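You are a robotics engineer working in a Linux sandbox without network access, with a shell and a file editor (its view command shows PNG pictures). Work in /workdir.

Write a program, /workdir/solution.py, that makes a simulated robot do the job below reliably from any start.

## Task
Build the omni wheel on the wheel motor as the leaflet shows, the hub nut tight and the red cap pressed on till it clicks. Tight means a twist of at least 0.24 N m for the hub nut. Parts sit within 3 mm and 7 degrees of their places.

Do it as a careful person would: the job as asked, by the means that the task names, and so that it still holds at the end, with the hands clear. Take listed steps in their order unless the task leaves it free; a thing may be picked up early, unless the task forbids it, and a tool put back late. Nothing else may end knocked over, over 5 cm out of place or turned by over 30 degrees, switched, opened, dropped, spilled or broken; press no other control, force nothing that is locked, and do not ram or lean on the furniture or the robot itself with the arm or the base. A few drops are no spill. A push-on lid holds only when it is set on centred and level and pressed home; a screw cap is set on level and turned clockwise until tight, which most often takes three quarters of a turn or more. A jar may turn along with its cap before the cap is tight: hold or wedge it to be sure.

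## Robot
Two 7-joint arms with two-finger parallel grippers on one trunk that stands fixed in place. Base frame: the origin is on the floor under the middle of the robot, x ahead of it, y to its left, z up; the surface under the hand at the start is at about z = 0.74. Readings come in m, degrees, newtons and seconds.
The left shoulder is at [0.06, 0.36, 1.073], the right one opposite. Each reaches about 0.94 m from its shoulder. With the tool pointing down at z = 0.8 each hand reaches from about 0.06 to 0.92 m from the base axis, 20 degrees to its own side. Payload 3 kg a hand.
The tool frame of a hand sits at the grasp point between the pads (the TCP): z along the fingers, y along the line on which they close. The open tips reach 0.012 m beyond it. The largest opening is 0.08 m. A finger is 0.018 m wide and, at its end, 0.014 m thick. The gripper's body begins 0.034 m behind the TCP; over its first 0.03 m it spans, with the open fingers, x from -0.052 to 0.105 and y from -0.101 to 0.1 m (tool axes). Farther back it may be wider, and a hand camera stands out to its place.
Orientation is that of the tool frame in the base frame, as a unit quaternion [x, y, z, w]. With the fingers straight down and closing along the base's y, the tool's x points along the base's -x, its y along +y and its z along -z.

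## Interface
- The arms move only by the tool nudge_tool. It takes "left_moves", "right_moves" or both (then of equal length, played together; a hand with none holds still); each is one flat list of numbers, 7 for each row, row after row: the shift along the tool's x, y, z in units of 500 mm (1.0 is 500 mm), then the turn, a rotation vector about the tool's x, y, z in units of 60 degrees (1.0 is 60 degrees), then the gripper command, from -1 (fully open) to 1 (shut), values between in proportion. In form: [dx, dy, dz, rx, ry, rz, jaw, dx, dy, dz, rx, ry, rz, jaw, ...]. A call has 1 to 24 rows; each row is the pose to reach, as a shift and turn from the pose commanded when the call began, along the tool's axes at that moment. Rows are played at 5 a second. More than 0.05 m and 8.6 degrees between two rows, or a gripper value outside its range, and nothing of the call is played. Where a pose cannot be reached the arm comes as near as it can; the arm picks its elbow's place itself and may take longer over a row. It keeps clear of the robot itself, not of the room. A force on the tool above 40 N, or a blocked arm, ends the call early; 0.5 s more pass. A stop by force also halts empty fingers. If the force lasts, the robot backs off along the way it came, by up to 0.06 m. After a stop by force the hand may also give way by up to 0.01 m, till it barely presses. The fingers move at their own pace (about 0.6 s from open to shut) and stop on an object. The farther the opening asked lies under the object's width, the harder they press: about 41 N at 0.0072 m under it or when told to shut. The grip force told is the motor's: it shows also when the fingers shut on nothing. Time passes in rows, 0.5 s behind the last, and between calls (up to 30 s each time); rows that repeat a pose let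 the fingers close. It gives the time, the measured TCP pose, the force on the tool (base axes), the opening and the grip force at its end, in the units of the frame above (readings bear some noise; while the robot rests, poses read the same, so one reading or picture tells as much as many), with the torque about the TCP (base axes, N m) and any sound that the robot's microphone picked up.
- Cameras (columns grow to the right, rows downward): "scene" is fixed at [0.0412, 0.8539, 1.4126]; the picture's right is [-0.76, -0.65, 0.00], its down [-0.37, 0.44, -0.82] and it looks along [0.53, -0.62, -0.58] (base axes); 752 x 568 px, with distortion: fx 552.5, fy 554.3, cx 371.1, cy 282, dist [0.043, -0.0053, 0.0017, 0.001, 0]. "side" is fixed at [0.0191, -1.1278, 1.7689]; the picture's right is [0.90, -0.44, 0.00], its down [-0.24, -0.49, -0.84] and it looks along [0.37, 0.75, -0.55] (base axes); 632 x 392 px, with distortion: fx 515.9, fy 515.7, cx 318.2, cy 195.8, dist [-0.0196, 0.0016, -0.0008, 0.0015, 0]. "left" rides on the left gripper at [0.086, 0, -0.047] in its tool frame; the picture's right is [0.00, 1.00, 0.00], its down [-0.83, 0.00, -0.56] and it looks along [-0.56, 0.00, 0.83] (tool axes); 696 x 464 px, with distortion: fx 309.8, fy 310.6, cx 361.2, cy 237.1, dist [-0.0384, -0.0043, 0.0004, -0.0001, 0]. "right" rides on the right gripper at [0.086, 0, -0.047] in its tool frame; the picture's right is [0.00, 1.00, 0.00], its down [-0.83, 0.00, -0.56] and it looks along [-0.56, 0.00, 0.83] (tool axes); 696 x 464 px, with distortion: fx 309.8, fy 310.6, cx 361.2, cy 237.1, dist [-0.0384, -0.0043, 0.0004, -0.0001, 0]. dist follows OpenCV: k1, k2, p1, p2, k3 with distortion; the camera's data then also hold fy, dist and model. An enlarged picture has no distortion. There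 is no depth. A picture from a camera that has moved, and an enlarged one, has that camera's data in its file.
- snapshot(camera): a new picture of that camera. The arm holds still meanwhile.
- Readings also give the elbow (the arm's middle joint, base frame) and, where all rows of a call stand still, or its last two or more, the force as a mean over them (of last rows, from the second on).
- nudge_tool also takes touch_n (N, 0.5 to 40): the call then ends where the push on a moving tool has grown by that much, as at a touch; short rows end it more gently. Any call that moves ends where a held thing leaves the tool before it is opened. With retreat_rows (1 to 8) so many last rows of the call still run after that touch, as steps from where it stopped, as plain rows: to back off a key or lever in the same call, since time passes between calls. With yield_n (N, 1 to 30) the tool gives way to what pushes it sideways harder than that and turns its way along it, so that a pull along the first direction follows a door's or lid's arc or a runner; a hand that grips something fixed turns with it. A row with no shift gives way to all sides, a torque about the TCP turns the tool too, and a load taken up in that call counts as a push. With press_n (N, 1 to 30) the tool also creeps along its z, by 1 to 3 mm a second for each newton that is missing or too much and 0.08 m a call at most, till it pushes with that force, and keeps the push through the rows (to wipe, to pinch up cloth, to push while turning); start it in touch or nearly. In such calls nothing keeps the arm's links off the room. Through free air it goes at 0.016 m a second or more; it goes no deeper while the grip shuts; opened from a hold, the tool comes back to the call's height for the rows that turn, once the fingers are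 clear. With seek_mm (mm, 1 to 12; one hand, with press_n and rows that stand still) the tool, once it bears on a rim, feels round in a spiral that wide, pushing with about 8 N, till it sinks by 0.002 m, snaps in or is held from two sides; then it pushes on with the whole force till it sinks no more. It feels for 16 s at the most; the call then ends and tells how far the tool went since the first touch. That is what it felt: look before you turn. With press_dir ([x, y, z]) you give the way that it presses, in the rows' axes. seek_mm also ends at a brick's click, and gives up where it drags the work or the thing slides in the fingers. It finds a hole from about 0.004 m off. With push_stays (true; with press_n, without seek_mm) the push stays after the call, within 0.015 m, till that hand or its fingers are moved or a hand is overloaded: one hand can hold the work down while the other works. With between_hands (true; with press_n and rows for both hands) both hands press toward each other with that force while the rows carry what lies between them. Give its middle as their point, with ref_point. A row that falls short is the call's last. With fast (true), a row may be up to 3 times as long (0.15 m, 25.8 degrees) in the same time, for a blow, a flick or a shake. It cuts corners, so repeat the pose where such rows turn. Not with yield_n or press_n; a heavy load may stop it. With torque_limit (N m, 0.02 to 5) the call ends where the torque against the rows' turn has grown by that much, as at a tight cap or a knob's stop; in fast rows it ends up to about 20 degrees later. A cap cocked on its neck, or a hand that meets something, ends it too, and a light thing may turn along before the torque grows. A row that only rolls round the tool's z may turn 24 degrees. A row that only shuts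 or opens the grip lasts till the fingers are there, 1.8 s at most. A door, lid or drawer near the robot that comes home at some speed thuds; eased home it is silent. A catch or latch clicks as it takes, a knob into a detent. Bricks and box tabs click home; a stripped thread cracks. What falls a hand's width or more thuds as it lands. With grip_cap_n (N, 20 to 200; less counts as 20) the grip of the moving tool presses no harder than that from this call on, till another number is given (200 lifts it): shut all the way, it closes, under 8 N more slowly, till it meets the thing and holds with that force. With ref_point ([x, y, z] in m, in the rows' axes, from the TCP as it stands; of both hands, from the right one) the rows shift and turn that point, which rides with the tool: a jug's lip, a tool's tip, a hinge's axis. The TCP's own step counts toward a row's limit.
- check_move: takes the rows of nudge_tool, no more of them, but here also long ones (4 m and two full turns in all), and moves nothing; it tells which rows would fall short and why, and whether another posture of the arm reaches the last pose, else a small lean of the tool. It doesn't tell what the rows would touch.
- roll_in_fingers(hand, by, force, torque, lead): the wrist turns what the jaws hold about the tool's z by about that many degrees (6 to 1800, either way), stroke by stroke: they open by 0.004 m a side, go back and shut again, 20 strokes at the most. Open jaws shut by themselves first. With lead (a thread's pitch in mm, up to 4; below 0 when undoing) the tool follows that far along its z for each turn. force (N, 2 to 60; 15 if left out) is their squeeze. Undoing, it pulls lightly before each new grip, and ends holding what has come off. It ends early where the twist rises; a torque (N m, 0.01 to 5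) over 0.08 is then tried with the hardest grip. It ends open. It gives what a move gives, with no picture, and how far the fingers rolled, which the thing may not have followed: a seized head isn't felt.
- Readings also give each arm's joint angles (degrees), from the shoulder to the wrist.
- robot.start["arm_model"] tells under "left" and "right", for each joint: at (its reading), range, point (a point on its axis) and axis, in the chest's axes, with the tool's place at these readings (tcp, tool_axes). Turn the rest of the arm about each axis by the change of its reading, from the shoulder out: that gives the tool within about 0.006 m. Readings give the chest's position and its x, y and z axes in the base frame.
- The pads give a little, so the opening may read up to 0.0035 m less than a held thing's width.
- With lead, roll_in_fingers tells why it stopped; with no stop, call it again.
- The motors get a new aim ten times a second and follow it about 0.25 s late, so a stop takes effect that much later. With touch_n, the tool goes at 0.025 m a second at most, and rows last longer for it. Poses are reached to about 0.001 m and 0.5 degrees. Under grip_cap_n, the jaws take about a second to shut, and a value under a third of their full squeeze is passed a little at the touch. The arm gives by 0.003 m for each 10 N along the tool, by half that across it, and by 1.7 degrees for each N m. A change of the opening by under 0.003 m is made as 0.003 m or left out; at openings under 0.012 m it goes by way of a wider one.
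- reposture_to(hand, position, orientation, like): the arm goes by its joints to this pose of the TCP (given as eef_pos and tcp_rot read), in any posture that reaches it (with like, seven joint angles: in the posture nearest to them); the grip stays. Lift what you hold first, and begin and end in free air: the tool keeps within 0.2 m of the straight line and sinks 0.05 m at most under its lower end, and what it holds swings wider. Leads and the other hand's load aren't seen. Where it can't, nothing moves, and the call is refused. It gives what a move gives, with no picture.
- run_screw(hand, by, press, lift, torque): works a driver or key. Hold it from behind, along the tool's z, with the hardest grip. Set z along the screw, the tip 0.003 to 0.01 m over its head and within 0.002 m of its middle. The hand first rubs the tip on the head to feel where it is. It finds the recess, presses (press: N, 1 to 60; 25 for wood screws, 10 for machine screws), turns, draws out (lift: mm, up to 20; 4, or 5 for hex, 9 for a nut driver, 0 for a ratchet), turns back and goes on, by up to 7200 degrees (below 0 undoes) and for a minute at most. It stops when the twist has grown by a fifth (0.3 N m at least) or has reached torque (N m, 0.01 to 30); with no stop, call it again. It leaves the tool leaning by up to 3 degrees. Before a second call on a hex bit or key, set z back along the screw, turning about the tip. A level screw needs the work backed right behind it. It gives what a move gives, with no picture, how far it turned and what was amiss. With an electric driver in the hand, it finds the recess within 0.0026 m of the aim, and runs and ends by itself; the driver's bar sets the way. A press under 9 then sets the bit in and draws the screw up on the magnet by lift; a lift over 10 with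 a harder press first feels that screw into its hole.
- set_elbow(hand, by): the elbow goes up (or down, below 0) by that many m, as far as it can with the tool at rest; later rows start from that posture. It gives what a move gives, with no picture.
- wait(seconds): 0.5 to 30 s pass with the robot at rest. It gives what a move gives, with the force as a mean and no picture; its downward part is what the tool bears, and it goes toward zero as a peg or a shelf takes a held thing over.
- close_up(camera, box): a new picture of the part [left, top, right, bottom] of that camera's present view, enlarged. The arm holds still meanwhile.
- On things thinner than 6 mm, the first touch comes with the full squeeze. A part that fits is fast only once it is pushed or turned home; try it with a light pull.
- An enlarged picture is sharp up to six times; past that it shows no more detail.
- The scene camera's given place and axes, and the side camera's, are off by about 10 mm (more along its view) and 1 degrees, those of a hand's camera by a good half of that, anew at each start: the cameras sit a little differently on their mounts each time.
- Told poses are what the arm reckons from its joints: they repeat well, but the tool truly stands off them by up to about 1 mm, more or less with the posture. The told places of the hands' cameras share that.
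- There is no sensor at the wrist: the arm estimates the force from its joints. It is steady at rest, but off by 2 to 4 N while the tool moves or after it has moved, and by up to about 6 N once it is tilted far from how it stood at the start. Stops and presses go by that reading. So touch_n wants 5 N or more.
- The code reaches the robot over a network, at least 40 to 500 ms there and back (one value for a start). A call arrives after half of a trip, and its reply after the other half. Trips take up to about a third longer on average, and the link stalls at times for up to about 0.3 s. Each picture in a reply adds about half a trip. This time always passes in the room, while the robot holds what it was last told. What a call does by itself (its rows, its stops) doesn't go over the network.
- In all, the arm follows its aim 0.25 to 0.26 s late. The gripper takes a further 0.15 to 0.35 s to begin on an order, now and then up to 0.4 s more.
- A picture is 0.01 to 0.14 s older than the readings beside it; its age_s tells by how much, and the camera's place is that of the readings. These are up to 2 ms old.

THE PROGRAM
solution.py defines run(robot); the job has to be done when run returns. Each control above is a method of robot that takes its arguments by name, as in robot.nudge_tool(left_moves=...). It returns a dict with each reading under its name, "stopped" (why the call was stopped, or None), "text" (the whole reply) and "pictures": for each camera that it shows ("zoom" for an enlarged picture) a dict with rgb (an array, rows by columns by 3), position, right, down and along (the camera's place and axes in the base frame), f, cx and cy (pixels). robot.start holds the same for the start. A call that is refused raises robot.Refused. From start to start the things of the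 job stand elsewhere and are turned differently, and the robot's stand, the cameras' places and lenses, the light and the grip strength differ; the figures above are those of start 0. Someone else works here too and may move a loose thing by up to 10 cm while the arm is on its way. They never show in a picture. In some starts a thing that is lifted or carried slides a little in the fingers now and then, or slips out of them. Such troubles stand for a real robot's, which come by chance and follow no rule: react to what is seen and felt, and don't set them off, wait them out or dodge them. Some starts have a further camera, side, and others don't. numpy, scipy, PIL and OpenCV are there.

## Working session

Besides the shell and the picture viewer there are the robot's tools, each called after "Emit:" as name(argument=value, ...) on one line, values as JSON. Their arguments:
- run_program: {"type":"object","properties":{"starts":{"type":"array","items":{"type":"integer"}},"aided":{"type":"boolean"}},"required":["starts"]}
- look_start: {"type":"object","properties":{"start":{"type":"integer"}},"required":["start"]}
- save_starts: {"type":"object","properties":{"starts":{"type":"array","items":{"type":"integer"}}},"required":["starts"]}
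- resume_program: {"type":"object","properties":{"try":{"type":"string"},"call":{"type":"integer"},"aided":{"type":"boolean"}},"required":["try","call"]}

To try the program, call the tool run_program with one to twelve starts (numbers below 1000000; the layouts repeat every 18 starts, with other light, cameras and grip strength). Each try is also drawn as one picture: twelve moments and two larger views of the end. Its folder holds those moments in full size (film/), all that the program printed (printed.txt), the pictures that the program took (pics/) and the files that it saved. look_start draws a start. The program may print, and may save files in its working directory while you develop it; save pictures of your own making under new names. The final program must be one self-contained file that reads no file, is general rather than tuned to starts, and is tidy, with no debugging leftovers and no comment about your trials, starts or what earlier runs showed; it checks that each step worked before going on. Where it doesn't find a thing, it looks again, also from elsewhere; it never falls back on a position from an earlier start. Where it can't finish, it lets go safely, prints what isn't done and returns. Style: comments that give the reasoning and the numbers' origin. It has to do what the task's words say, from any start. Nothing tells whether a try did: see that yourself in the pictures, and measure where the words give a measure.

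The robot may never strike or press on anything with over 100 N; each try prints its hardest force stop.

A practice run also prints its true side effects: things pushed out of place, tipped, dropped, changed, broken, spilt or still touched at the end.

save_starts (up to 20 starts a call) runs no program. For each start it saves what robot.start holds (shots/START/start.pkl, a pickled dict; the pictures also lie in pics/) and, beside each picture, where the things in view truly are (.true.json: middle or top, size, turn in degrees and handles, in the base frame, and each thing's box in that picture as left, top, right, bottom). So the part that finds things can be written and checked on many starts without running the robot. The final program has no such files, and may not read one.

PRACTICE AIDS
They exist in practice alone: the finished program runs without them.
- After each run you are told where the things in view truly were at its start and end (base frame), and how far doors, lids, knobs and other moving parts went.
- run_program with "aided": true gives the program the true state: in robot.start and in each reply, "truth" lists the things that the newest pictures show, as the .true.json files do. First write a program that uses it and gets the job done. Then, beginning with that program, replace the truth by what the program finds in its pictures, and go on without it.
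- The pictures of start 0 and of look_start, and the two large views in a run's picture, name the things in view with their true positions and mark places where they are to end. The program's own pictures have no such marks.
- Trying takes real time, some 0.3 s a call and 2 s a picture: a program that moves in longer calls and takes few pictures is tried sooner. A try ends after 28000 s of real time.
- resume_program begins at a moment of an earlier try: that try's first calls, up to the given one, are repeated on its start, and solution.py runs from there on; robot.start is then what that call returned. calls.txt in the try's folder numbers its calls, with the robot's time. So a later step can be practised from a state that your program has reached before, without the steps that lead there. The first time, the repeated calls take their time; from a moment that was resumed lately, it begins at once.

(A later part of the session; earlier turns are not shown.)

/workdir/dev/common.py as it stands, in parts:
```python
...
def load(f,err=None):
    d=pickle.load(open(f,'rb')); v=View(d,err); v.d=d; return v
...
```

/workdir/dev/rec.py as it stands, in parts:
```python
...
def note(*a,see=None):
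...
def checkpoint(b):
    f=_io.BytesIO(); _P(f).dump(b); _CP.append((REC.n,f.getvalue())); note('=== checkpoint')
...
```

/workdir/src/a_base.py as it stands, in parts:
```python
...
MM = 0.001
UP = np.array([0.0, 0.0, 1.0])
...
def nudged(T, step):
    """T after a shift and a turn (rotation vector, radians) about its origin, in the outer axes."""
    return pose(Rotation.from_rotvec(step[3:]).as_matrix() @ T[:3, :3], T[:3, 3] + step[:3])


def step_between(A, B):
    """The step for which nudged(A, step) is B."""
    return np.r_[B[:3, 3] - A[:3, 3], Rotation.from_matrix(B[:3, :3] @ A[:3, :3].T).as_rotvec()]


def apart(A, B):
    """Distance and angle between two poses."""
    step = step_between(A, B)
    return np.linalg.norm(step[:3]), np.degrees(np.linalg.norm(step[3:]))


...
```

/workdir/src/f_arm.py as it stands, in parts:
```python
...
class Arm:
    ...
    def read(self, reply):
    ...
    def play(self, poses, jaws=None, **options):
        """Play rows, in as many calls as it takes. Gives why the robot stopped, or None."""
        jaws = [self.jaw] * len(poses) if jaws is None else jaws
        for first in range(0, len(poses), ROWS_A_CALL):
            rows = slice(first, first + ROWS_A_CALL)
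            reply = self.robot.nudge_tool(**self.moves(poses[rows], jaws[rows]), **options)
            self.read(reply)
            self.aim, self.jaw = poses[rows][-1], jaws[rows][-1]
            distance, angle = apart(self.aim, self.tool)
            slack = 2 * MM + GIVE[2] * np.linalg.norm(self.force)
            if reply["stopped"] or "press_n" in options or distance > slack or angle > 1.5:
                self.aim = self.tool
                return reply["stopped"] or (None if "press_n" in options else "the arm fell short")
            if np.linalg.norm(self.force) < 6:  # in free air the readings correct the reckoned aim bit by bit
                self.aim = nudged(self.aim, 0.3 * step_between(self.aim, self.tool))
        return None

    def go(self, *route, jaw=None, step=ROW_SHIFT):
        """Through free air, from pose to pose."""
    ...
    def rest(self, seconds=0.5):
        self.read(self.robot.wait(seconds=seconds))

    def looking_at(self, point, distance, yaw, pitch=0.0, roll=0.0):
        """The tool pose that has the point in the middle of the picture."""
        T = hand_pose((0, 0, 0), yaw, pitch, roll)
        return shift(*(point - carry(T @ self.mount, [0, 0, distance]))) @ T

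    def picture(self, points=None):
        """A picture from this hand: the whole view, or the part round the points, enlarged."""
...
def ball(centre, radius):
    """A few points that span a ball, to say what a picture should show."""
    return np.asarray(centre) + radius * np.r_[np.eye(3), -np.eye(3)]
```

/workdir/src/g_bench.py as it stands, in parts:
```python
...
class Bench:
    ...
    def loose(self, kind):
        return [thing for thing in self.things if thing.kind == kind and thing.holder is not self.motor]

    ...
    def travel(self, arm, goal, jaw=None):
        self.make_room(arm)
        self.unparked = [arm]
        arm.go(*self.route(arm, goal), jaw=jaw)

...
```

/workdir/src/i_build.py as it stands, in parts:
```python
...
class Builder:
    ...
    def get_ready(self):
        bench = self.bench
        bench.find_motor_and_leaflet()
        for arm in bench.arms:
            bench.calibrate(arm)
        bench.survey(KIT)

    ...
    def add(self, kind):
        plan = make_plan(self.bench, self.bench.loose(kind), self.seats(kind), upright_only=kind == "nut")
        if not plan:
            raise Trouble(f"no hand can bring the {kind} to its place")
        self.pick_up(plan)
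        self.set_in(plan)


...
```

```bash
cd /workdir; cat dev/mk.sh dev/rec.py dev/mkres.py dev/off.py dev/seen.py dev/common.py dev/_res.py; ls runs
```

```text
cd /workdir && cat src/*.py $@ dev/rec.py > solution.py && python3 -c "exec(open('solution.py').read())" && wc -l solution.py

# ---- practice recorder (not part of the final program)
import pickle as _pk, time as _tm, traceback as _tb, io as _io
class _Rec:
    def __init__(s, robot):
        s._r=robot; s.start=robot.start; s.Refused=robot.Refused; s.log=[('start',{},s._strip(robot.start))]; s.n=0; s.real={}; s.clock=0
    def _strip(s,r):
        r=dict(r); r['pictures']={c:{k:v for k,v in p.items() if k!='rgb'} for c,p in r['pictures'].items()}; return r
    def __getattr__(s,name):
        f=getattr(s._r,name)
        def call(**kw):
            s.n+=1; t=_tm.time()
            try: r=f(**kw)
            except s.Refused as e:
                s.log.append((name,kw,str(e))); note('REFUSED',name,str(e)); raise
            a=s.real.setdefault(name,[0,0]); a[0]+=1; a[1]=round(a[1]+_tm.time()-t,1); s.clock=r.get('clock',s.clock)
            extra=[l for l in r['text'].split('\n') if not l.startswith(('left_','right_','left joints allow','right joints allow','chest','clock'))]
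            if extra and name not in ('snapshot','close_up','check_move'): note('   TEXT',' | '.join(extra).replace("the force on the tool changed by as much as was asked; the commanded pose now lies on the row's line, as far along as the tool got",'touch')[:400])
            s.log.append((name,kw,s._strip(r))); return r
        return call
_NOTES=[]; _SEEN=[]; _CP=[]
def note(*a,see=None):
    def f(x):
        if isinstance(x,np.ndarray) and x.shape==(4,4): return '%s y%.1f t%.1f'%(np.round(x[:3,3]*1e3,1),heading(x[:3,0]),angle_between(x[:3,2],UP))
        return str(x)
    np.set_printoptions(suppress=True,linewidth=170)
    line='%d %.0fs '%(REC.n,REC.clock)+' '.join(map(f,a)); _NOTES.append(line)
    if globals().get('ECHO'): print(line)
    if see:
        view,items=see; im=np.ascontiguousarray((255*(view.rgb/255.)**0.7).astype(np.uint8))
        for k,(sh,T) in enumerate(items):
            for p in visible_edges(sh,T,view)[1]: cv2.circle(im,tuple(np.rint(p*16).astype(int).tolist()),14,((0,255,0),(255,255,0),(0,255,255))[k%3],-1,cv2.LINE_AA,4)
        cv2.putText(im,line[:70],(3,16),0,.55,(255,255,0),1,cv2.LINE_AA)
        _SEEN.append((REC.n,line,cv2.imencode('.jpg',im[...,::-1],[1,85])[1].tobytes()))
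class _P(_pk.Pickler):
    def persistent_id(s,o):
        if o is REC: return 'robot'
        if isinstance(o,type) and globals().get(o.__name__) is o: return o.__name__
class _U(_pk.Unpickler):
    def persistent_load(s,k): return REC if k=='robot' else globals()[k]
def checkpoint(b):
    f=_io.BytesIO(); _P(f).dump(b); _CP.append((REC.n,f.getvalue())); note('=== checkpoint')
_run=run
def run(robot):
    global REC
    REC=_Rec(robot); t=_tm.time(); c=_tm.process_time()
    try: _run(REC)
    except Exception: note('CRASH',_tb.format_exc()[-900:]); print(_tb.format_exc()[-300:])
    finally:
        note('real %.0f cpu %.0f'%(_tm.time()-t,_tm.process_time()-c),REC.real)
        _pk.dump(REC.log,open('log.pkl','wb')); _pk.dump(_SEEN,open('seen.pkl','wb')); _pk.dump(_CP,open('cp.pkl','wb')); open('notes.txt','w').write('\n'.join(_NOTES)+'\n')
# mkres.py RUN CALL [main file] : build a solution.py that goes on from a checkpoint
import sys,pickle,base64,zlib,os
k,b=[c for c in pickle.load(open('/workdir/runs/%s/cp.pkl'%sys.argv[1],'rb')) if c[0]<=int(sys.argv[2])][-1]
body=open(sys.argv[3]).read() if len(sys.argv)>3 else '''
def go_on(builder):
    for kind in STEPS[len(builder.bench.on(builder.bench.motor)):]:
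        checkpoint(builder); builder.add(kind)
'''
open('/workdir/dev/_res.py','w').write(body+'''
def run(robot):
    import base64,zlib
    go_on(_U(_io.BytesIO(zlib.decompress(base64.b64decode(%r)))).load())
'''%base64.b64encode(zlib.compress(b)))
os.system('sh /workdir/dev/mk.sh dev/_res.py'); print('resume at call',k)
# offline: state(run, call) gives the builder at a checkpoint with a replaying robot
exec(open('/workdir/dev/common.py').read())
exec(open('/workdir/dev/rec.py').read())
ECHO=True
class Diverged(BaseException): pass
class Replay:
    class Refused(Exception): pass
    def __init__(s,d,n=0):
        s.log=load_run(d); s.n=n; s.start=s.full(s.log[0][2])
    def full(s,r): return {**r,'pictures':{c:with_rgb(p) for c,p in r['pictures'].items() if os.path.exists(p['file'] or '')}}
    def __getattr__(s,name):
        def call(**kw):
            if name=='check_move':
                if s.n+1<len(s.log) and s.log[s.n+1][0]==name: s.n+=1; REC.n=s.n; return s.log[s.n][2]
                REC.n=s.n; return dict(text='every row is in reach',pictures={})
            s.n+=1
            while s.n<len(s.log) and s.log[s.n][0]=='check_move': s.n+=1
            REC.n=s.n
            if s.n>=len(s.log) or s.log[s.n][0]!=name: raise Diverged('%d wanted %s'%(s.n,name))
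            r=s.log[s.n][2]
            if isinstance(r,str): raise s.Refused(r)
            return s.full(r)
        return call
def state(run,n=None):
    global REC
    d='/workdir/runs/'+run; cps=pickle.load(open(d+'/cp.pkl','rb'))
    if n==0:
        REC=_Rec(Replay(d)); return Builder(REC)
    k,b=[c for c in cps if n is None or c[0]<=n][-1]
    REC=_Rec(Replay(d,k)); REC.n=k
    return _U(_io.BytesIO(b)).load()
def seen(pat='',cols=3):
    import re
    ims=[cv2.imdecode(np.frombuffer(b,np.uint8),1)[...,::-1] for n,l,b in _SEEN if re.search(pat,l)][:24]; W=min(696,1600//cols)
    save([cv2.resize(i,(W,W*2//3),interpolation=cv2.INTER_AREA) for i in ims],cols)
def view_at(run,n,b):
    log=load_run('/workdir/runs/'+run); side=log[n][1]['camera']; arm=[a for a in b.bench.arms if a.side==side][0]
    k=max(i for i in range(n) if isinstance(log[i][2],dict) and side+'_eef_pos' in log[i][2]); arm.read(log[k][2])
    v=View(with_rgb(list(log[n][2]['pictures'].values())[0])); v.tool=pose((v.camera@inv(CAMERA_MOUNT))[:3,:3],arm.tool[:3,3]); v.camera=v.tool@arm.mount
    v.blinds=[(finger_solids(arm.opening),v.tool)]; return v
# usage: seen.py RUN COLS n1 n2 ... | pattern
import sys,pickle,cv2,numpy as np,re,glob
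ims=[]; cols=int(sys.argv[2]); sel=sys.argv[3:]
for d in sorted(glob.glob('/workdir/runs/'+sys.argv[1])) or [sys.argv[1]]:
  for n,line,b in pickle.load(open(d+'/seen.pkl','rb')):
    if any((s.isdigit() and int(s)==n) or (re.fullmatch(r'\d+-\d+',s) and int(s.split('-')[0])<=n<=int(s.split('-')[1])) or (not s[0].isdigit() and re.search(s,line)) for s in sel):
        im=cv2.imdecode(np.frombuffer(b,np.uint8),1); cv2.putText(im,d.split('/')[-1],(3,im.shape[0]-6),0,.6,(0,255,255),1,cv2.LINE_AA); ims.append(im)
ims=ims[:24]; W=min(696,1600//cols); H=W*2//3
sh=np.zeros((H*((len(ims)+cols-1)//cols),W*cols,3),np.uint8)
for k,i in enumerate(ims): sh[k//cols*H:k//cols*H+H,k%cols*W:k%cols*W+W]=cv2.resize(i,(W,H),interpolation=cv2.INTER_AREA)
cv2.imwrite('/workdir/dev/s.png',sh); print(len(ims))
import sys,pickle,glob,os,time,json
for f in sorted(glob.glob('/workdir/src/*.py')):
    exec(compile(open(f).read(),f,'exec'))
from PIL import Image
np.set_printoptions(suppress=True,linewidth=170,precision=4)
def draw(view,items,blinds=(),scale=1,col=((0,255,0),(255,255,0),(0,255,255),(255,0,255))):
    im=cv2.resize(view.rgb,None,fx=scale,fy=scale,interpolation=cv2.INTER_CUBIC)
    im=np.ascontiguousarray((255*(im/255.)**0.7).astype(np.uint8))
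    for k,(sh,T) in enumerate(items):
        pts,px,n,sc=visible_edges(sh,T,view,list(blinds)+[it for j,it in enumerate(items) if j!=k])
        for p in (px+0.5)*scale-0.5: cv2.circle(im,tuple(np.rint(p*16).astype(int).tolist()),12,col[k%len(col)],-1,cv2.LINE_AA,4)
    return im
def save(ims,cols=2,out='/workdir/dev/s.png'):
    H=max(i.shape[0] for i in ims);W=max(i.shape[1] for i in ims)
    sh=np.zeros((H*((len(ims)+cols-1)//cols),W*cols,3),np.uint8)
    for k,i in enumerate(ims): sh[k//cols*H:k//cols*H+i.shape[0],k%cols*W:k%cols*W+i.shape[1]]=i
    Image.fromarray(sh).save(out)
def show(T): return '%s yaw %.1f tilt %.2f'%(np.round(T[:3,3]*1e3,1),heading(T[:3,0]),angle_between(T[:3,2],UP))
def param_fit(make,P,items,spread,free=None,sizes=(2,1.5,1,0.7,0.5,0.4,0.3,0.3),sig=2.0):
    """items: list of [view,T,blinds]; common pose correction + per view correction."""
    names=free or list(P); P=dict(P); n=len(names); m=len(items)
    tot=np.zeros(n+6+6*m); pv=leeway([.5]*3,[.05]*3)
    for size in sizes:
        sh=make(P); alt=[make({**P,k:P[k]+1e-4}) for k in names]
        A=[];O=[];W=[];S=[]
        for i,(v,T,bl) in enumerate(items):
            eye=carry(inv(T),v.eye); p0=sh.edges_from(eye)[0]; seen=v.sees(carry(T,p0),[*bl,(sh,T)])
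            pts,pull,off,w,sc=edge_equations(sh,T,v,bl,size*MM)
            r=np.zeros((len(pts),len(tot)))
            for k,a in enumerate(alt):
                r[:,k]=(((a.edges_from(eye)[0]-p0)[seen]@T[:3,:3].T)*pull).sum(1)/1e-4*sig
            J=np.c_[pull,np.cross(pts-T[:3,3],pull)]
            r[:,n:n+6]=J@spread; r[:,n+6+6*i:n+12+6*i]=J@pv
            A.append(r);O.append(off);W.append(w);S.append(sc)
        A,O,W,S=map(np.concatenate,(A,O,W,S))
        st=robust_solve(A,O,W,np.maximum(0.5*size*MM*S,0.5),tot); tot+=st
        for k,nm in enumerate(names): P[nm]+=st[k]*sig
        for i,it in enumerate(items): it[1]=nudged(it[1],spread@st[n:n+6]+pv@st[n+6+6*i:n+12+6*i])
    print({k:round(float(P[k]),2) for k in names})
    sh=make(P)
    for v,T,bl in items: print('  ',show(T),'%.2f'%edge_support(sh,T,[v],bl))
    return P
def load(f,err=None):
    d=pickle.load(open(f,'rb')); v=View(d,err); v.d=d; return v
def load_run(d):
    """log with rgb put back in"""
    log=pickle.load(open(d+'/log.pkl','rb'))
    files=sorted(glob.glob(d+'/pics/*.png'),key=lambda f:int(os.path.basename(f).split('_')[0]))
    first=[f for f in files if os.path.basename(f).startswith('000_')]; rest=[f for f in files if f not in first]
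    for c,p in log[0][2]['pictures'].items(): p['file']=d+'/pics/000_%s.png'%c
    k=max(0,len(rest)-sum(len(r['pictures']) for _,_,r in log[1:] if isinstance(r,dict)))
    for name,kw,r in log[1:]:
        if isinstance(r,dict):
            for c,p in r['pictures'].items():
                p['file']=rest[k] if k<len(rest) else None; k+=1
    return log
def with_rgb(p): return {**p,'rgb':np.array(Image.open(p['file']).convert('RGB'))}
def go_on(b):
    b.add('nut')
    checkpoint(b)
    b.add('cap')
    checkpoint(b)

def run(robot):
    import base64,zlib
    go_on(_U(_io.BytesIO(zlib.decompress(base64.b64decode(b'eJzNWmlAU9cSZglLFVxasdSloriwSMxGICicKFpkFagroJhASIKBxCwiqEgVBDVWkbiLdWkRW0ArLoDKATe0ooiiiNQFyiZBEAWsYvWde5NolwTpe77Xd38knLlz5sw3Z+6c+W5IIGyxcdDDL7nJFBlfEM4RKwJsv1KsUNjIjcRCtlCq4BkGyI3YnOgwnkJuNAX/VmvwDLF7BJY4SqKYjyYYThZH/emehB/OUcgJAk6EVCE3EcqkMSxxuMJbX24cKeRHSyUKubGX6g/NqgQxR4J0B0fLokSxxNAwoZhDjJIJpHyWWMyKVcjNQsWcMGG0RCqWhUkVacgnXBNZjw5XqaQpvPWSFO76bEWyIlBh463vbZKk4FnKjcKlsSIONsUgwlmxNkV111CuP0nh5+fn9QZd+Ie3nlTBXuvufP7WA17j8IvAoCOBfaKmBNrJ+uQVGp4G03d8si3eRZ+5aEN8W8ApBXBOPOPYcPEp2Di3L/PnqeVAgabLDQXCGAXvU94QzBfesN97MhrZXlz1YuXHDcZFtCufurO+64aa8W3lsmePrhUAzdiawqlkRtfCk3V9ZqUSzYtw2wQen8t7v3Gm2rjGGDPfN5OQ6G3K1IzvJ7+5OOm1KdP+WtP3ael6TNy4sUi1H1rMexuuwRfI7JdUdru4OAdkZSjX5vStBAsKPM0M7NuBLjl9ZuD0HHEYqKsI5M/7sRKsnbyw/vqoLsAtPp3zKukYWP1rvNjB9TbI/NaP+QmrC5xyklUk1/0MSLzgrPEvr4GE6XDFcOdOnfKN49d+1WRTA9r7tjO9O66AV8kd1ZVfPVPtBIG1lNMzHD2t1xNIr/m4NaXPRRDt7dF3f1Ib0NwZuN+k3zV2CUgJL2dQgvbCGElT+8+L2+C5Czaf3zlRDs6VOXTRC1tB5HTBHvvDCjBm9NlPPAQt0OqyQPrwRBm4Ufj1k1Nn74BbIxivDrqWg2riBIMx5a1AZLMy9yI9CDwvCVrVHc6EViOEI2X0ICj44aj5b2/a1HCkQqFACxyCN0EFJ8E7sn9X15s26HZuo9mDIi4wKLK+ZRHDBF8OGuJXYFsDrOGB7+VnueBG+oB1Hchs9oGU/TuoQcD1eN61Oy+vAD+LKQ9s/ZnQda+34WFGEMg+lYstD8Nag6a4NbUD7eF6GzbcTRlbbirhCWV4Qfmrs4aqTLXUlTCYCd60nkCu22ix+jNCK7wy/2E5mHAbllPZz4YNdgJD9yywvTKgEmjkww4l+lsQWsFZcUFnyKiFkDC7n8PR9Bqg0dfIN30mvNqNQO7cgV29Ayk3ihCKwzg94FNZy4cR+GXApOLXTah60qKEUZxoaQ/TvxW59qk8UATPddqEbDx7AaIBkpxULW4iFHGi+dFchQeQu4//Lm6pQG4iWSzjcOI4SJSPr7xTbsyK5gq057+6WhCHTtcb8dljuC95khPoVw+vO65sXUS/CfZLnpTM+JHAXFbncSHN7TIYEfTb8RE2z8BTY4Y+pfQOVGcjZ6lUMXeAoZ5emEAYtsjFikomER37YAU/lMOJCBUJJS5WwSQilU6ijbdCtxxJjuOtyETyfJWONEwUKhZKkY4DiUh2omM6DGekioYkEhkbktSqqOpLWWHSUDzo6gnjrShEKq5MVWupgqq+rbpFdsLNMNQa6ri5YDIy1Vkl5Ir5IhFHrDGOJqnk+DFlpQoiZtSRgi3qQHUiIqNkJyIFfdKc8S8y5gndmYgwOFAoRIp6OY6ALYxR+aMGRKGRGVgMqE4oCmJUy/8cKtxrRxqDj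EeKRHLUqL2LFoaKogqWozpY+BAtoVHWEi9HXAULGl2j9Yd4qU05Y2rkt4Z+HzBntewv8SKpb/wlYHg8qAxsbQcKFVsdCxgWRDJ+j84gOmM433r0+4A50xiq3XVyxoNBpdPU22ilaiCsWAJ00lqxrKQycbQVi41aDCspj2OFVclxEqs4K2EEMkVxxGE7kBl4OoXxUI9hheLNl/KF0eqlVNEj4cuQnKgaLez0QBrBZLWGKiPHYztAwlX/KNBI589XyA1Z/KgeK/XVBaY7b5i3Qt7UiRXzXt6CLadM/FuFQ0EzEYw1Na8EXLXcICCQgfRAn6Pd3Z3z3eH2ccuDZ+2qAfpylf6QXJXc6annN29QEbsQ0PelSW+LmGEkKwarIVmm5LGP4rBeLVqCd2KmmgD1UKHwI6HqZ5DbLDlu0X0FjK/Y2TD84FN1ecT3s4fZoSbXPgu4uwho/HFwH6aspdupD7pwYUxPS2fsOm91RNwMHu4e+N2ZYi7M6PPFGJlBrXpplkCISmMPs9XaKheCodqaqqrpRyg8mJKQUnRdlRuELUWjJWl46UajWDSKOqAeRWAjCV9VawnhfIk2uEaqNW1YlFkku0MH4KjfumQPdy+GKrguathDoGZjVAiihOEcAeqPxaxwPgv9YcTickIlaKf25AUokz7Pk8nNRPwwlPZIyo/TdgoZoMFIuQH/d80ub4y2VndAnoFq5ev6f/RApvV4epfAyrYTixSyGLC6/29mLRuaYYF/2UbL6hpYOv1Ls7XGJ8GQvNzibajFcL/uYS7tvxqYf1LjG+8bBfWKhqxeHWEFtlFmf9Z+IgF8H8qMzr1bA8fZE2cZfd0M9hJXlq9Oz4R/TlmtCUwQCFnhCj/UFgsF4T26WxN/3/7nyhmA6Tjc6SR6TlZ9ZJ/u/DQBijZsPxLVuR+MmOpvhTUBo6s+1XsVMAO+aj92MfBQKNRLYA1tWD4IJFSM3Hs/ORQwfXwsKM8SwIoT1l7HkH5CUIb7lOcpveyMeH1+z5F45m+fk/74nvAG8AZqFAbpPrbjrQg76A0VoGU0qCf2z4LTO4YuTWGfAJkVyWW0G6/BFzvSZZ5bxaDkNB20+3aA149auRWRd1Wtle1/h5nwSP8dUsJz6ql9Z+e56NXm5ACeScicUtNKqGkidcmHDn7NtfHMAJmHEydXsyvhnraDF72dusCcmaVBUeJC4JBt3/fK1FtwBXBEU7qAbQcNrFp/H9y3V9YPEl2Ej5djNzp1yi9kr7JsulsD7pxNjmpQFsPI09I0S0KHKvJu/wYRAedpBzbvSayAuWsnf7pjRuvbPKPkCSiENd/D7TG0vBtNqXDPuk3KwmdtIMQUpDXmVcHNpRyute9jkHJP5j/4kARuTPLKPKDXAq6m+9b6LLsDukpK3O+9uAED88fNi/2uCnp1Ml1WBjwGzYT+o8LYTOgyIEgop3uBabsc8pmT7ODwkiWe2Pny/va8irPNBtPcsi4/YvBKV9CRXfrYG1k6aLyzLL+6BpjdyTHiLncFFYf2X0Z6YNPR+mttbnYw/WHcdixme/PvMMydvODqtMr4aood3FUTg69cPqr6RXzk094+aT66DwBd2dEztpF/fHegvZwmvKKNHFtGb4Z+38gpwyyjYb/MxDpSUC34flWAZ3rCXbCKnJE6d4obvPjaz+YeQk9LWzX5ZUoMuH5rdsuEU2VAxvF08AyqhQbCSfbtZDEYfuWm7QlkLyv7TuiSGc29Qs+bpx175ztaAlTfRkwNPcHnLdQ9ryZuUI5HzU9wGfYVpwB5nycpA/IKVetxPcCxuBqPnEHLeLy3/IPH114RkDVnh4LdE79l6jHnffL10auZzwDhtG1J/rdPoFn+3NDkrG7QYL1650aHRsCRODgHFj8EtdfIQfKoFtVqornGv+McTiQiXRvnUDMOvNsmMRhO2kmH49s+WtUlqrtoraSDhPX9FCLea2ulHDjLITn+G4yDpINxkIkMFeOg44zjXQNNxrtPxDicVIyD2gPjoKgZB+bTXykHjUxT6zkxsG9nCoWijXPgDS7DUYVRReiougmHmp/hAaNq4xsUFb/Dg0mm/C26QdZON8hkOhG5hfIBo5CODCxmDAbmB42MMRAqjgGxAYY2tqHhPzQ8WGSaWudvUQ1nVQ5RKf9DpsET66pX6DlLuNy+r7rdsRlmrNnxoOVbD5gaumR/YnAtcAjinxubchccUslBcHlb1wtUjRg7M6gLC9nAsDFTKb1UBtT6UCMfeS71hhLZ86lUGvnO7GU1in1XHeJ6Sy76Hs+ILbG9D5KWX8+d11kMl+MN9LNekgtVt+3+llyUFORtMH4yG/aKXJyfks2/v7gZqIxQga+F3KuZ0FtyodF+GY+d/XOh2prq3Nz+f0wttqdJT0fGv5TxMrSzi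WwdXIH3Y48vJKfSfIqTloNZ/tapg1c1w49ul3Ykt9TAvCGjB6xHLGGF052WUpR4L4MjituOLgWHdk+1N70sAHo2J2Le3PQCrl3rw0ZtcwNum9Yd2oPmtdTbB0xd1Qz8v1xw8GVN71gCL8+Pl9/TU/LJ/RbWniVNb41tybIa2bG3DrjRayW++5Pgn43+eRm1/ls9jT3RbVc7S9bXvexYOHL9OAXPQm4sCWMJWGJFGnLO3fSU2T2+NKsRKNYgt+XGUh4qj6qfXIxmYn+/+/FkET86XIFtsFQoVsgJ6CHTRgzfbc20rIzqX4140K5MPrsK9VffFxt1+pbIYFGfNc4TlA2A4Gd1rRFtzfpoD647iQfTqa1fXflICJ5vdalY73QJeNasy9xsJ4TSabeUW0/JYLLeKt+bSL/U9k7/6KONvXsDYYwRN45Y4SdjR85GWaVGEzlPH/tZSsBhRQg4UkVkMBr2hEVPvOc81k2t3Zcw8vJ9Kdj00iLjngMH7s02HLxv/mPwCtKmFNZL4YCKzFJMr6oxljbSmANB6w/nRIaXwIU5KbuDPuaArLgZNsdGcsCAaactniK9wK8fD3l0o3dYItnISa04jNhYr/J+FJ8WGhZk1KfBDcqkXYLXbdDDtWHA6SoO/Hz41jmPHJrBtLtD+i9+jXakO/WuqC4N5l7fXblwdwjckvYgKGPPTnjUpZ/yQHEwWNfdtqBiRAQ8P2ffnE6EQpzSd7cw+z9FQRCzegPifGLCXkJiK2gHBRdNpt6EE+t25DudoMG1k4sqn8TVAnDe+FMkB0N4DdswPfp0k5xzwQBWNTvtuh/yIxy1tN39LskVbPDhDPT6wQnYHC84iNGEV7FswaFj/ykIY7FQIED59l4Ykibc7bcwNLCcX7SeoktrwVZP3O23MDSwGtKysm3LLkK121ADY91yFawVIbtsZwU29R5GpAx9aIESmYB9/LswqkST50Yn1+mEET/hLJVHOq8TxsgzKTmKfx4Gadpa62/NdO+GWfoYfmFOsU4YUw57vZD+8zDKTlfD6hG6d4O5eMn9FyMKdcJo6u8cf+yfh2GTar1+4Hc1OmHM93H1zBiWrxOGqcHLS/8HSXXZdMk4z7xfdMJYs5o3y/pBrk4Y2exG34p/Hsaoe2eexrvq3o1pZxYkfHMyWyeMqzMPbf8/SKrimQM2nvDXvRvb7I9v3zHpgE4YkuNbh3d8CBhywzCW6P0Hx/1ZR77Dzis7j8PT9Jc5wNR2s9HtiZPBhOB74+tgExjkltL30XIHwFgd1obpHQ6Ocsm5ORRGrcqO+DGqHDxICL51JnEyvC9IDiqqHgoKOW5HML2Ta0aPru9lW9VDK4LID+r/34tiaKbLzcCWCPj88tKk52h1i6prPy3bxITs+qZ8WXMDmGF95CiSQ6+InRIDpHfw3gSiREQFZQ2mW/dfvgAucItNcudSwdGlg1ujtjGBsrr4AH6Kv/I18Gh99Dd2Y46OpPqpN0l1oevsgsHlUlg/urvsF7R85eHjloQyf/jLb4QNYajH/fX5xEV1CMahBTNy5lyXwvB1j8dFn/4CNJmbbDh58CeQzv34zp5NX4DJ3XPa4D1/wGyihb9Gduq5YXkjPgQMeR+2QMaxEglYUs77d6Wx0mjbvQkrgXHXm6UnkRtjN+7cRuctgpciyhMD0K449De2LEJwHpk+9at2XAmufD2/OfZmMPjxbI3AhXEJ9HuzlDjOLQQM6A5fUOOzCHCPf+zajuyk1K2efDHoQ+xKrx71sZErBqzxXAiurKytNbZ8CA4xad0pmUq47JzfscDmenBEsUsQu50DYyvPn05A8k0MwbV+lg+hnnTXzYuWZWDlT2GpHQjmioQ8S051JPCYeD2ipIABZWePRy7c+z+DITLteOJ6gQ9cy+LEp1AUt5T423iuigcTZftcwx7XAeWtvdP0fgqFSeEBR46nxAMH/a6SYuT28AbO4d12l0Dg7PYsFH1oPmiM6ZkMPhhjwRxqNngh8I2y2yj5EDDkfWN4fGmvs6tU6Vtt8CwJ1jxqP78G4ZmWS+YXzvGB+81TjYoeNYBysYf3cuSvT6PUOr49CfrWX19foYwES/YPzLafdAmkJbQNelMZCRoNEs3PxPsCH+rIumfIzoKdnQv3FPzPtkVZPo9wZz8b+G2JtUgqUALeG2Z2Y/sDSO6Xs3ALqR6sHV9TSXrOhrRZCXMqkHz9D3VR6wqUMH2lT+oXjqUggf7rMyy7psl2bZCm88Gcmke3pyb7APOPZh51CuzdO68PAMNox9roOre5YPPmA21cuxCwOfHKzpfIrUspWUMymhoA/bO+zwkbuZD7LIeOububmvjLxEkhsNNFTOdZXgfnhw40ReQPXrUg2AYpuAD8fNt6hN1cqBj9ut/cDwFDbiYUs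6K5vU6vN8pT57fdFYFRpx6VKJFjrldm2MeNmAdNbnFdh6PixeiTm96E0iXBbVVO1W0R8Bn2xKfaNAx8c33fSlM39Li0pVVv7WbDjNDte7/ymAcXD1/3ADuavA545bEFHwKQsUTECusNOQRHms/B3AewO26Gj3+pEqQGJo5iSXlwxuY20lm0N0+HvY4NKlXCIMePgg8ivdoq7hPF0nBg4p3n9QO4BCy/1H9zLPsLcGHQkiJ3thC0mOwa+gRBCakv6Br44ENAMYyWvee1CfbiS20PmoQMoo7N2Hf6j+s8BGr5JI3eH+9f1+HnE6B5adVrHH7Y6y/1qysck5zAk3Hw/0Xh9dX53w0RtPf9HGe6jfXY9UlQbCH+HrBIq6XICQZ6ekj111wLN+PpUlxVJjeVRYtY4kWccMV8Ba+IJWPL2MR/AS+yjGA=')))).load())
002_start0
003_start0
004_start0
005_start0
005_start1
005_start13
005_start15
005_start2
005_start3
006_start0
007_start0
008_start0
009_start0
009_start3
010_start0
011_start0
```

View /workdir/start0/pics/000_scene.png

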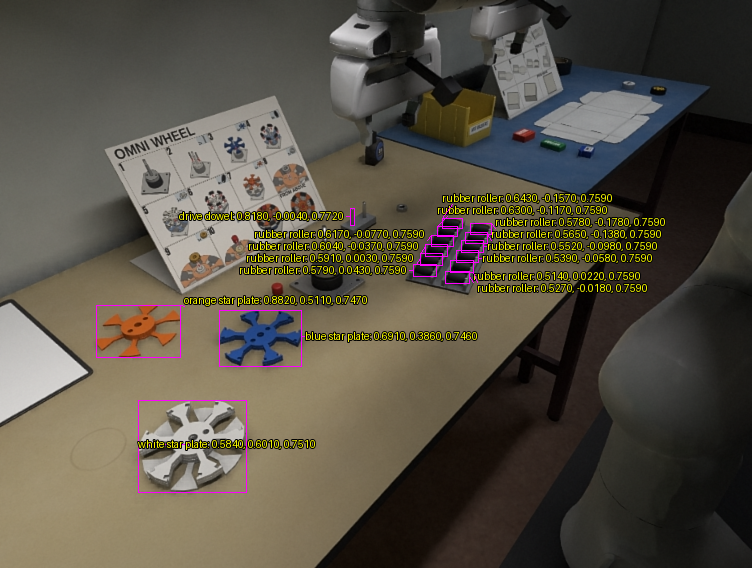

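```bash
cd /workdir; cat > dev/m1.py <<'E'
def run(robot):
    b=Builder(robot); b.get_ready(); bench=b.bench
    checkpoint(b)
    cap=bench.loose('cap')[0]; arm=bench.arms[0]
    for yaw,pitch in ((-60,0),(-60,40),(-90,60)):
        try:
            bench.travel(arm,arm.looking_at(cap.at+0.01*UP,0.22,yaw,-pitch*0.5))
            arm.rest(); v=arm.picture(ball(cap.at+0.01*UP,0.02)); note('capview',see=(v,[(cap.shape,cap.pose)]))
        except Trouble as t: note(t)
    checkpoint(b)
    b.add('cap')
    checkpoint(b)
E
sh dev/mk.sh dev/m1.py
```

```text
1485 solution.py
```

Emit:
run_program(starts=[0])

```text
start 0: the program ran to its end; ended at 22 s after 12 calls; force stops 0; side effects: none; picture: runs/012_start0/film.png
truly, at the start (base frame, m): blue star plate middle [0.691, 0.386, 0.746], turned 96.0 degrees; white star plate middle [0.584, 0.601, 0.751], turned -107.0 degrees; orange star plate middle [0.882, 0.511, 0.747], turned -74.0 degrees; rubber roller middle [0.514, 0.022, 0.759], turned 18.0 degrees; rubber roller middle [0.527, -0.018, 0.759], turned 18.0 degrees; rubber roller middle [0.539, -0.058, 0.759], turned 18.0 degrees; rubber roller middle [0.552, -0.098, 0.759], turned 18.0 degrees; rubber roller middle [0.565, -0.138, 0.759], turned 18.0 degrees; rubber roller middle [0.578, -0.178, 0.759], turned 18.0 degrees; rubber roller middle [0.579, 0.043, 0.759], turned 18.0 degrees; rubber roller middle [0.591, 0.003, 0.759], turned 18.0 degrees; rubber roller middle [0.604, -0.037, 0.759], turned 18.0 degrees; rubber roller middle [0.617, -0.077, 0.759], turned 18.0 degrees; rubber roller middle [0.63, -0.117, 0.759], turned 18.0 degrees; rubber roller middle [0.643, -0.157, 0.759], turned 18.0 degrees; drive dowel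 middle [0.818, -0.004, 0.772], turned -89.0 degrees
truly, at the end (base frame, m): blue star plate middle [0.691, 0.386, 0.746], turned 96.0 degrees; white star plate middle [0.584, 0.601, 0.751], turned -107.0 degrees; orange star plate middle [0.882, 0.511, 0.747], turned -74.0 degrees; rubber roller middle [0.514, 0.022, 0.759], turned 18.0 degrees; rubber roller middle [0.527, -0.018, 0.759], turned 18.0 degrees; rubber roller middle [0.539, -0.058, 0.759], turned 18.0 degrees; rubber roller middle [0.552, -0.098, 0.759], turned 18.0 degrees; rubber roller middle [0.565, -0.138, 0.759], turned 18.0 degrees; rubber roller middle [0.578, -0.178, 0.759], turned 18.0 degrees; rubber roller middle [0.579, 0.043, 0.759], turned 18.0 degrees; rubber roller middle [0.591, 0.003, 0.759], turned 18.0 degrees; rubber roller middle [0.604, -0.037, 0.759], turned 18.0 degrees; rubber roller middle [0.617, -0.077, 0.759], turned 18.0 degrees; rubber roller middle [0.63, -0.117, 0.759], turned 18.0 degrees; rubber roller middle [0.643, -0.157, 0.759], turned 18.0 degrees; drive dowel middle [0.818, -0.004, 0.772], turned -89.0 degrees
ion.py", line 997, in travel
    arm.go(*self.route(arm, goal), jaw=jaw)
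    ~~~~~~^^^^^^^^^^^^^^^^^^^^^^^^^^^^^^^^^
  File "solution.py", line 838, in go
    raise Trouble(f"the {self.side} arm stopped on its way: {stopped}")
<run_path>.Trouble: the right arm stopped on its way: the arm fell short
```

```bash
cd /workdir; cat runs/012_start0/notes.txt; python3 - <<'E'
import pickle
log=pickle.load(open('/workdir/runs/012_start0/log.pkl','rb'))
for n,kw,r in log[-3:]:
    print(n,{k:(len(v)//7, [round(x,3) for x in v[-7:]]) if 'moves' in k else v for k,v in kw.items()}); print(r['text'])
E
```

```text
4 4s spot motor merit 0.89 support 0.89 [722.7 190.2 739.9] y89.5 t0.7
4 4s leaflet 1.00 [917.4 187.6 744.2] y-0.4 t0.2
9 12s calibrate left 0.89 0.97
9 12s   mount [ 4.14  0.16 -1.36  0.48  0.31 -0.31] [715.5 189.3 738.3] y89.9 t0.0
12 21s CRASH ", line 1424, in run
    b=Builder(robot); b.get_ready(); bench=b.bench
                      ~~~~~~~~~~~^^
  File "solution.py", line 1249, in get_ready
    bench.calibrate(arm)
    ~~~~~~~~~~~~~~~^^^^^
  File "solution.py", line 1096, in calibrate
    if not self.look_from_above(arm, self.motor.at + 0.06 * UP, 0.3, yaws):
           ~~~~~~~~~~~~~~~~~~~~^^^^^^^^^^^^^^^^^^^^^^^^^^^^^^^^^^^^^^^^^^^
  File "solution.py", line 1016, in look_from_above
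    self.travel(arm, poses[best], None if arm.load else WIDE_OPEN)
    ~~~~~~~~~~~^^^^^^^^^^^^^^^^^^^^^^^^^^^^^^^^^^^^^^^^^^^^^^^^^^^
  File "solution.py", line 997, in travel
    arm.go(*self.route(arm, goal), jaw=jaw)
    ~~~~~~^^^^^^^^^^^^^^^^^^^^^^^^^^^^^^^^^
  File "solution.py", line 838, in go
    raise Trouble(f"the {self.side} arm stopped on its way: {stopped}")
<run_path>.Trouble: the right arm stopped on its way: the arm fell short

12 21s real 15 cpu 3 {'nudge_tool': [5, 5.8], 'snapshot': [1, 1.0], 'close_up': [3, 2.6], 'check_move': [2, 1.3], 'wait': [1, 0.9]}
nudge_tool {'left_moves': (13, [0.866, 0.517, 0.143, 0.099, -0.324, -0.567, -1.0])}
clock: 16.2
left_eef_pos: [0.3588, 0.5501, 1.0987]
left_tcp_rot: [-0.176, 0.984, -0.002, 0.0]
left_contact_force: [1.0, 0.0, -0.4]
left_moment: [0.16, 0.16, 0.19]
left_opening: 0.08
left_gripper_force: 0.1
left_joint angles: [-14.6, -37.7, -15.8, 148.6, -10.1, 68.3, -3.3]
left_elbow: [-0.0718, 0.349, 1.372]
right_eef_pos: [0.3603, -0.55, 1.1002]
right_tcp_rot: [0.174, 0.985, 0.001, 0.0]
right_contact_force: [-0.1, 1.8, 0.5]
right_moment: [-0.4, -0.1, 0.37]
right_opening: 0.08
right_gripper_force: 0.1
right_joint angles: [-6.2, -39.2, -22.7, 148.0, -14.9, 69.7, 1.3]
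right_elbow: [-0.0832, -0.3759, 1.3659]
left joints allow a turn about the tool's z of: [250.0, -190.0]
chest position: [0.0001, -0.0, 1.073]
chest axes: [[1.0, 0.0001, -0.0001], [-0.0001, 1.0, 0.0001], [0.0001, -0.0001, 1.0]]
check_move {'right_moves': (24, [-0.034, 1.404, 0.258, -0.131, -0.227, -0.991, -1.0])}
every row is in reach
nudge_tool {'right_moves': (18, [-0.034, 1.404, 0.258, -0.131, -0.227, -0.991, -1.0])}
clock: 21.4
left_eef_pos: [0.3587, 0.5496, 1.099]
left_tcp_rot: [-0.175, 0.985, 0.0, -0.001]
left_contact_force: [-1.1, 1.6, 0.2]
left_moment: [0.04, -0.14, 0.16]
left_opening: 0.08
left_gripper_force: 0.1
left_joint angles: [-14.6, -37.6, -15.6, 148.5, -10.2, 68.5, -3.2]
left_elbow: [-0.071, 0.349, 1.3722]
right_eef_pos: [0.617, 0.1027, 0.972]
right_tcp_rot: [-0.339, 0.932, 0.044, 0.122]
right_contact_force: [0.1, 2.3, 0.6]
right_moment: [-0.33, -0.12, 0.19]
right_opening: 0.08
right_gripper_force: 0.0
right_joint angles: [35.4, 29.4, 5.0, 96.7, -3.8, 39.2, 2.0]
right_elbow: [0.241, -0.2231, 1.3079]
right joints allow a turn about the tool's z of: [140.0, -230.0]
chest position: [-0.0, 0.0001, 1.073]
chest axes: [[1.0, 0.0, 0.0], [0.0, 1.0, 0.0], [0.0, 0.0, 1.0]]
```

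```bash
cd /workdir; python3 - <<'E'
p='src/f_arm.py'; s=open(p).read()
old=s[s.index("            distance, angle = apart(self.aim, self.tool)\n"):s.index("        return None\n\n    def go(")]
new='''            distance, angle = apart(self.aim, self.tool)
            if reply["stopped"] or "press_n" in options or distance > 0.01 or angle > 3:
                self.aim = self.tool
                return reply["stopped"] or (None if "press_n" in options else "the arm fell short")
            if np.linalg.norm(self.force) < 6:  # in free air the readings correct the reckoned aim
                self.aim = nudged(self.aim, (0.3 if distance < 1.5 * MM else 1) * step_between(self.aim, self.tool))
'''
open(p,'w').write(s.replace(old,new))
E
sh dev/mk.sh dev/m1.py
```

```text
1484 solution.py
```

Emit:
run_program(starts=[0])

```text
start 0: the program ran to its end; ended at 80 s after 59 calls; force stops 0; side effects: none; picture: runs/013_start0/film.png
truly, at the start (base frame, m): blue star plate middle [0.691, 0.386, 0.746], turned 96.0 degrees; white star plate middle [0.584, 0.601, 0.751], turned -107.0 degrees; orange star plate middle [0.882, 0.511, 0.747], turned -74.0 degrees; rubber roller middle [0.514, 0.022, 0.759], turned 18.0 degrees; rubber roller middle [0.527, -0.018, 0.759], turned 18.0 degrees; rubber roller middle [0.539, -0.058, 0.759], turned 18.0 degrees; rubber roller middle [0.552, -0.098, 0.759], turned 18.0 degrees; rubber roller middle [0.565, -0.138, 0.759], turned 18.0 degrees; rubber roller middle [0.578, -0.178, 0.759], turned 18.0 degrees; rubber roller middle [0.579, 0.043, 0.759], turned 18.0 degrees; rubber roller middle [0.591, 0.003, 0.759], turned 18.0 degrees; rubber roller middle [0.604, -0.037, 0.759], turned 18.0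 degrees; rubber roller middle [0.617, -0.077, 0.759], turned 18.0 degrees; rubber roller middle [0.63, -0.117, 0.759], turned 18.0 degrees; rubber roller middle [0.643, -0.157, 0.759], turned 18.0 degrees; drive dowel middle [0.818, -0.004, 0.772], turned -89.0 degrees
truly, at the end (base frame, m): blue star plate middle [0.691, 0.386, 0.746], turned 96.0 degrees; white star plate middle [0.584, 0.601, 0.751], turned -107.0 degrees; orange star plate middle [0.882, 0.511, 0.747], turned -74.0 degrees; rubber roller middle [0.514, 0.022, 0.759], turned 18.0 degrees; rubber roller middle [0.527, -0.018, 0.759], turned 18.0 degrees; rubber roller middle [0.539, -0.058, 0.759], turned 18.0 degrees; rubber roller middle [0.552, -0.098, 0.759], turned 18.0 degrees; rubber roller middle [0.565, -0.138, 0.759], turned 18.0 degrees; rubber roller middle [0.578, -0.178, 0.759], turned 18.0 degrees; rubber roller middle [0.579, 0.043, 0.759], turned 18.0 degrees; rubber roller middle [0.591, 0.003, 0.759], turned 18.0 degrees; rubber roller middle [0.604, -0.037, 0.759], turned 18.0 degrees; rubber roller middle [0.617, -0.077, 0.759], turned 18.0 degrees; rubber roller middle [0.63, -0.117, 0.759], turned 18.0 degrees; rubber roller middle [0.643, -0.157, 0.759], turned 18.0 degrees; drive dowel middle [0.818, -0.004, 0.772], turned -89.0 degrees
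py", line 1387, in let_go
    arm.go(raised(arm.aim, 0.04), step=0.015)
    ~~~~~~^^^^^^^^^^^^^^^^^^^^^^^^^^^^^^^^^^^
  File "solution.py", line 837, in go
    raise Trouble(f"the {self.side} arm stopped on its way: {stopped}")
<run_path>.Trouble: the left arm stopped on its way: the arm fell short
```

```bash
cd /workdir; grep -v holds runs/013_start0/notes.txt | tail -32; python3 dev/seen.py 013_start0 3 capview 40-70
```

```text
41 54s plan cap left cost 1.21 of 87 -75/0 -75/0
44 58s   confirm 0.78 [773.9 272.3 739.9] y-0.0 t0.1 moved [-0.3  1.3 -1.3]
47 62s   down None [ 0.  -0.1  0. ] [-0.3  1.5 -0.7]
48 64s   grip 20.8 40.8 [ 0.  -0.1  0. ] [-0.8  1.9 -0.7]
52 69s   hold 0.67 [-0.9  0.  -0.2  0.1 -1.3  0. ]
53 69s   wheel motor 0.82 [714.9 189.3 739.2] y89.8 t0.1
54 71s   above [0.3 0.8 0.2] [-0.1  0.8 -0.2]
55 72s   above [ 0.1 -0.6 -0.2] [1.3 0.8 1.2]
56 74s    TEXT heard: snap | stopped in row 7 (left hand): touch
56 74s   in [0.3 0.  5. ] [-1.   3.5 -0.6]
57 77s   press [0.4 0.  4.7] [-13.8   7.7  28. ]
59 80s CRASH Traceback (most recent call last):
  File "solution.py", line 1480, in run
    try: _run(REC)
         ~~~~^^^^^
  File "solution.py", line 1432, in run
    b.add('cap')
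    ~~~~~^^^^^^^
  File "solution.py", line 1409, in add
    self.set_in(plan)
    ~~~~~~~~~~~^^^^^^
  File "solution.py", line 1375, in set_in
    self.let_go(plan)
    ~~~~~~~~~~~^^^^^^
  File "solution.py", line 1387, in let_go
    arm.go(raised(arm.aim, 0.04), step=0.015)
    ~~~~~~^^^^^^^^^^^^^^^^^^^^^^^^^^^^^^^^^^^
  File "solution.py", line 837, in go
    raise Trouble(f"the {self.side} arm stopped on its way: {stopped}")
<run_path>.Trouble: the left arm stopped on its way: the arm fell short

59 80s real 74 cpu 14 {'nudge_tool': [24, 27.3], 'snapshot': [3, 4.0], 'close_up': [20, 22.0], 'check_move': [5, 2.3], 'wait': [7, 4.2]}
6
```

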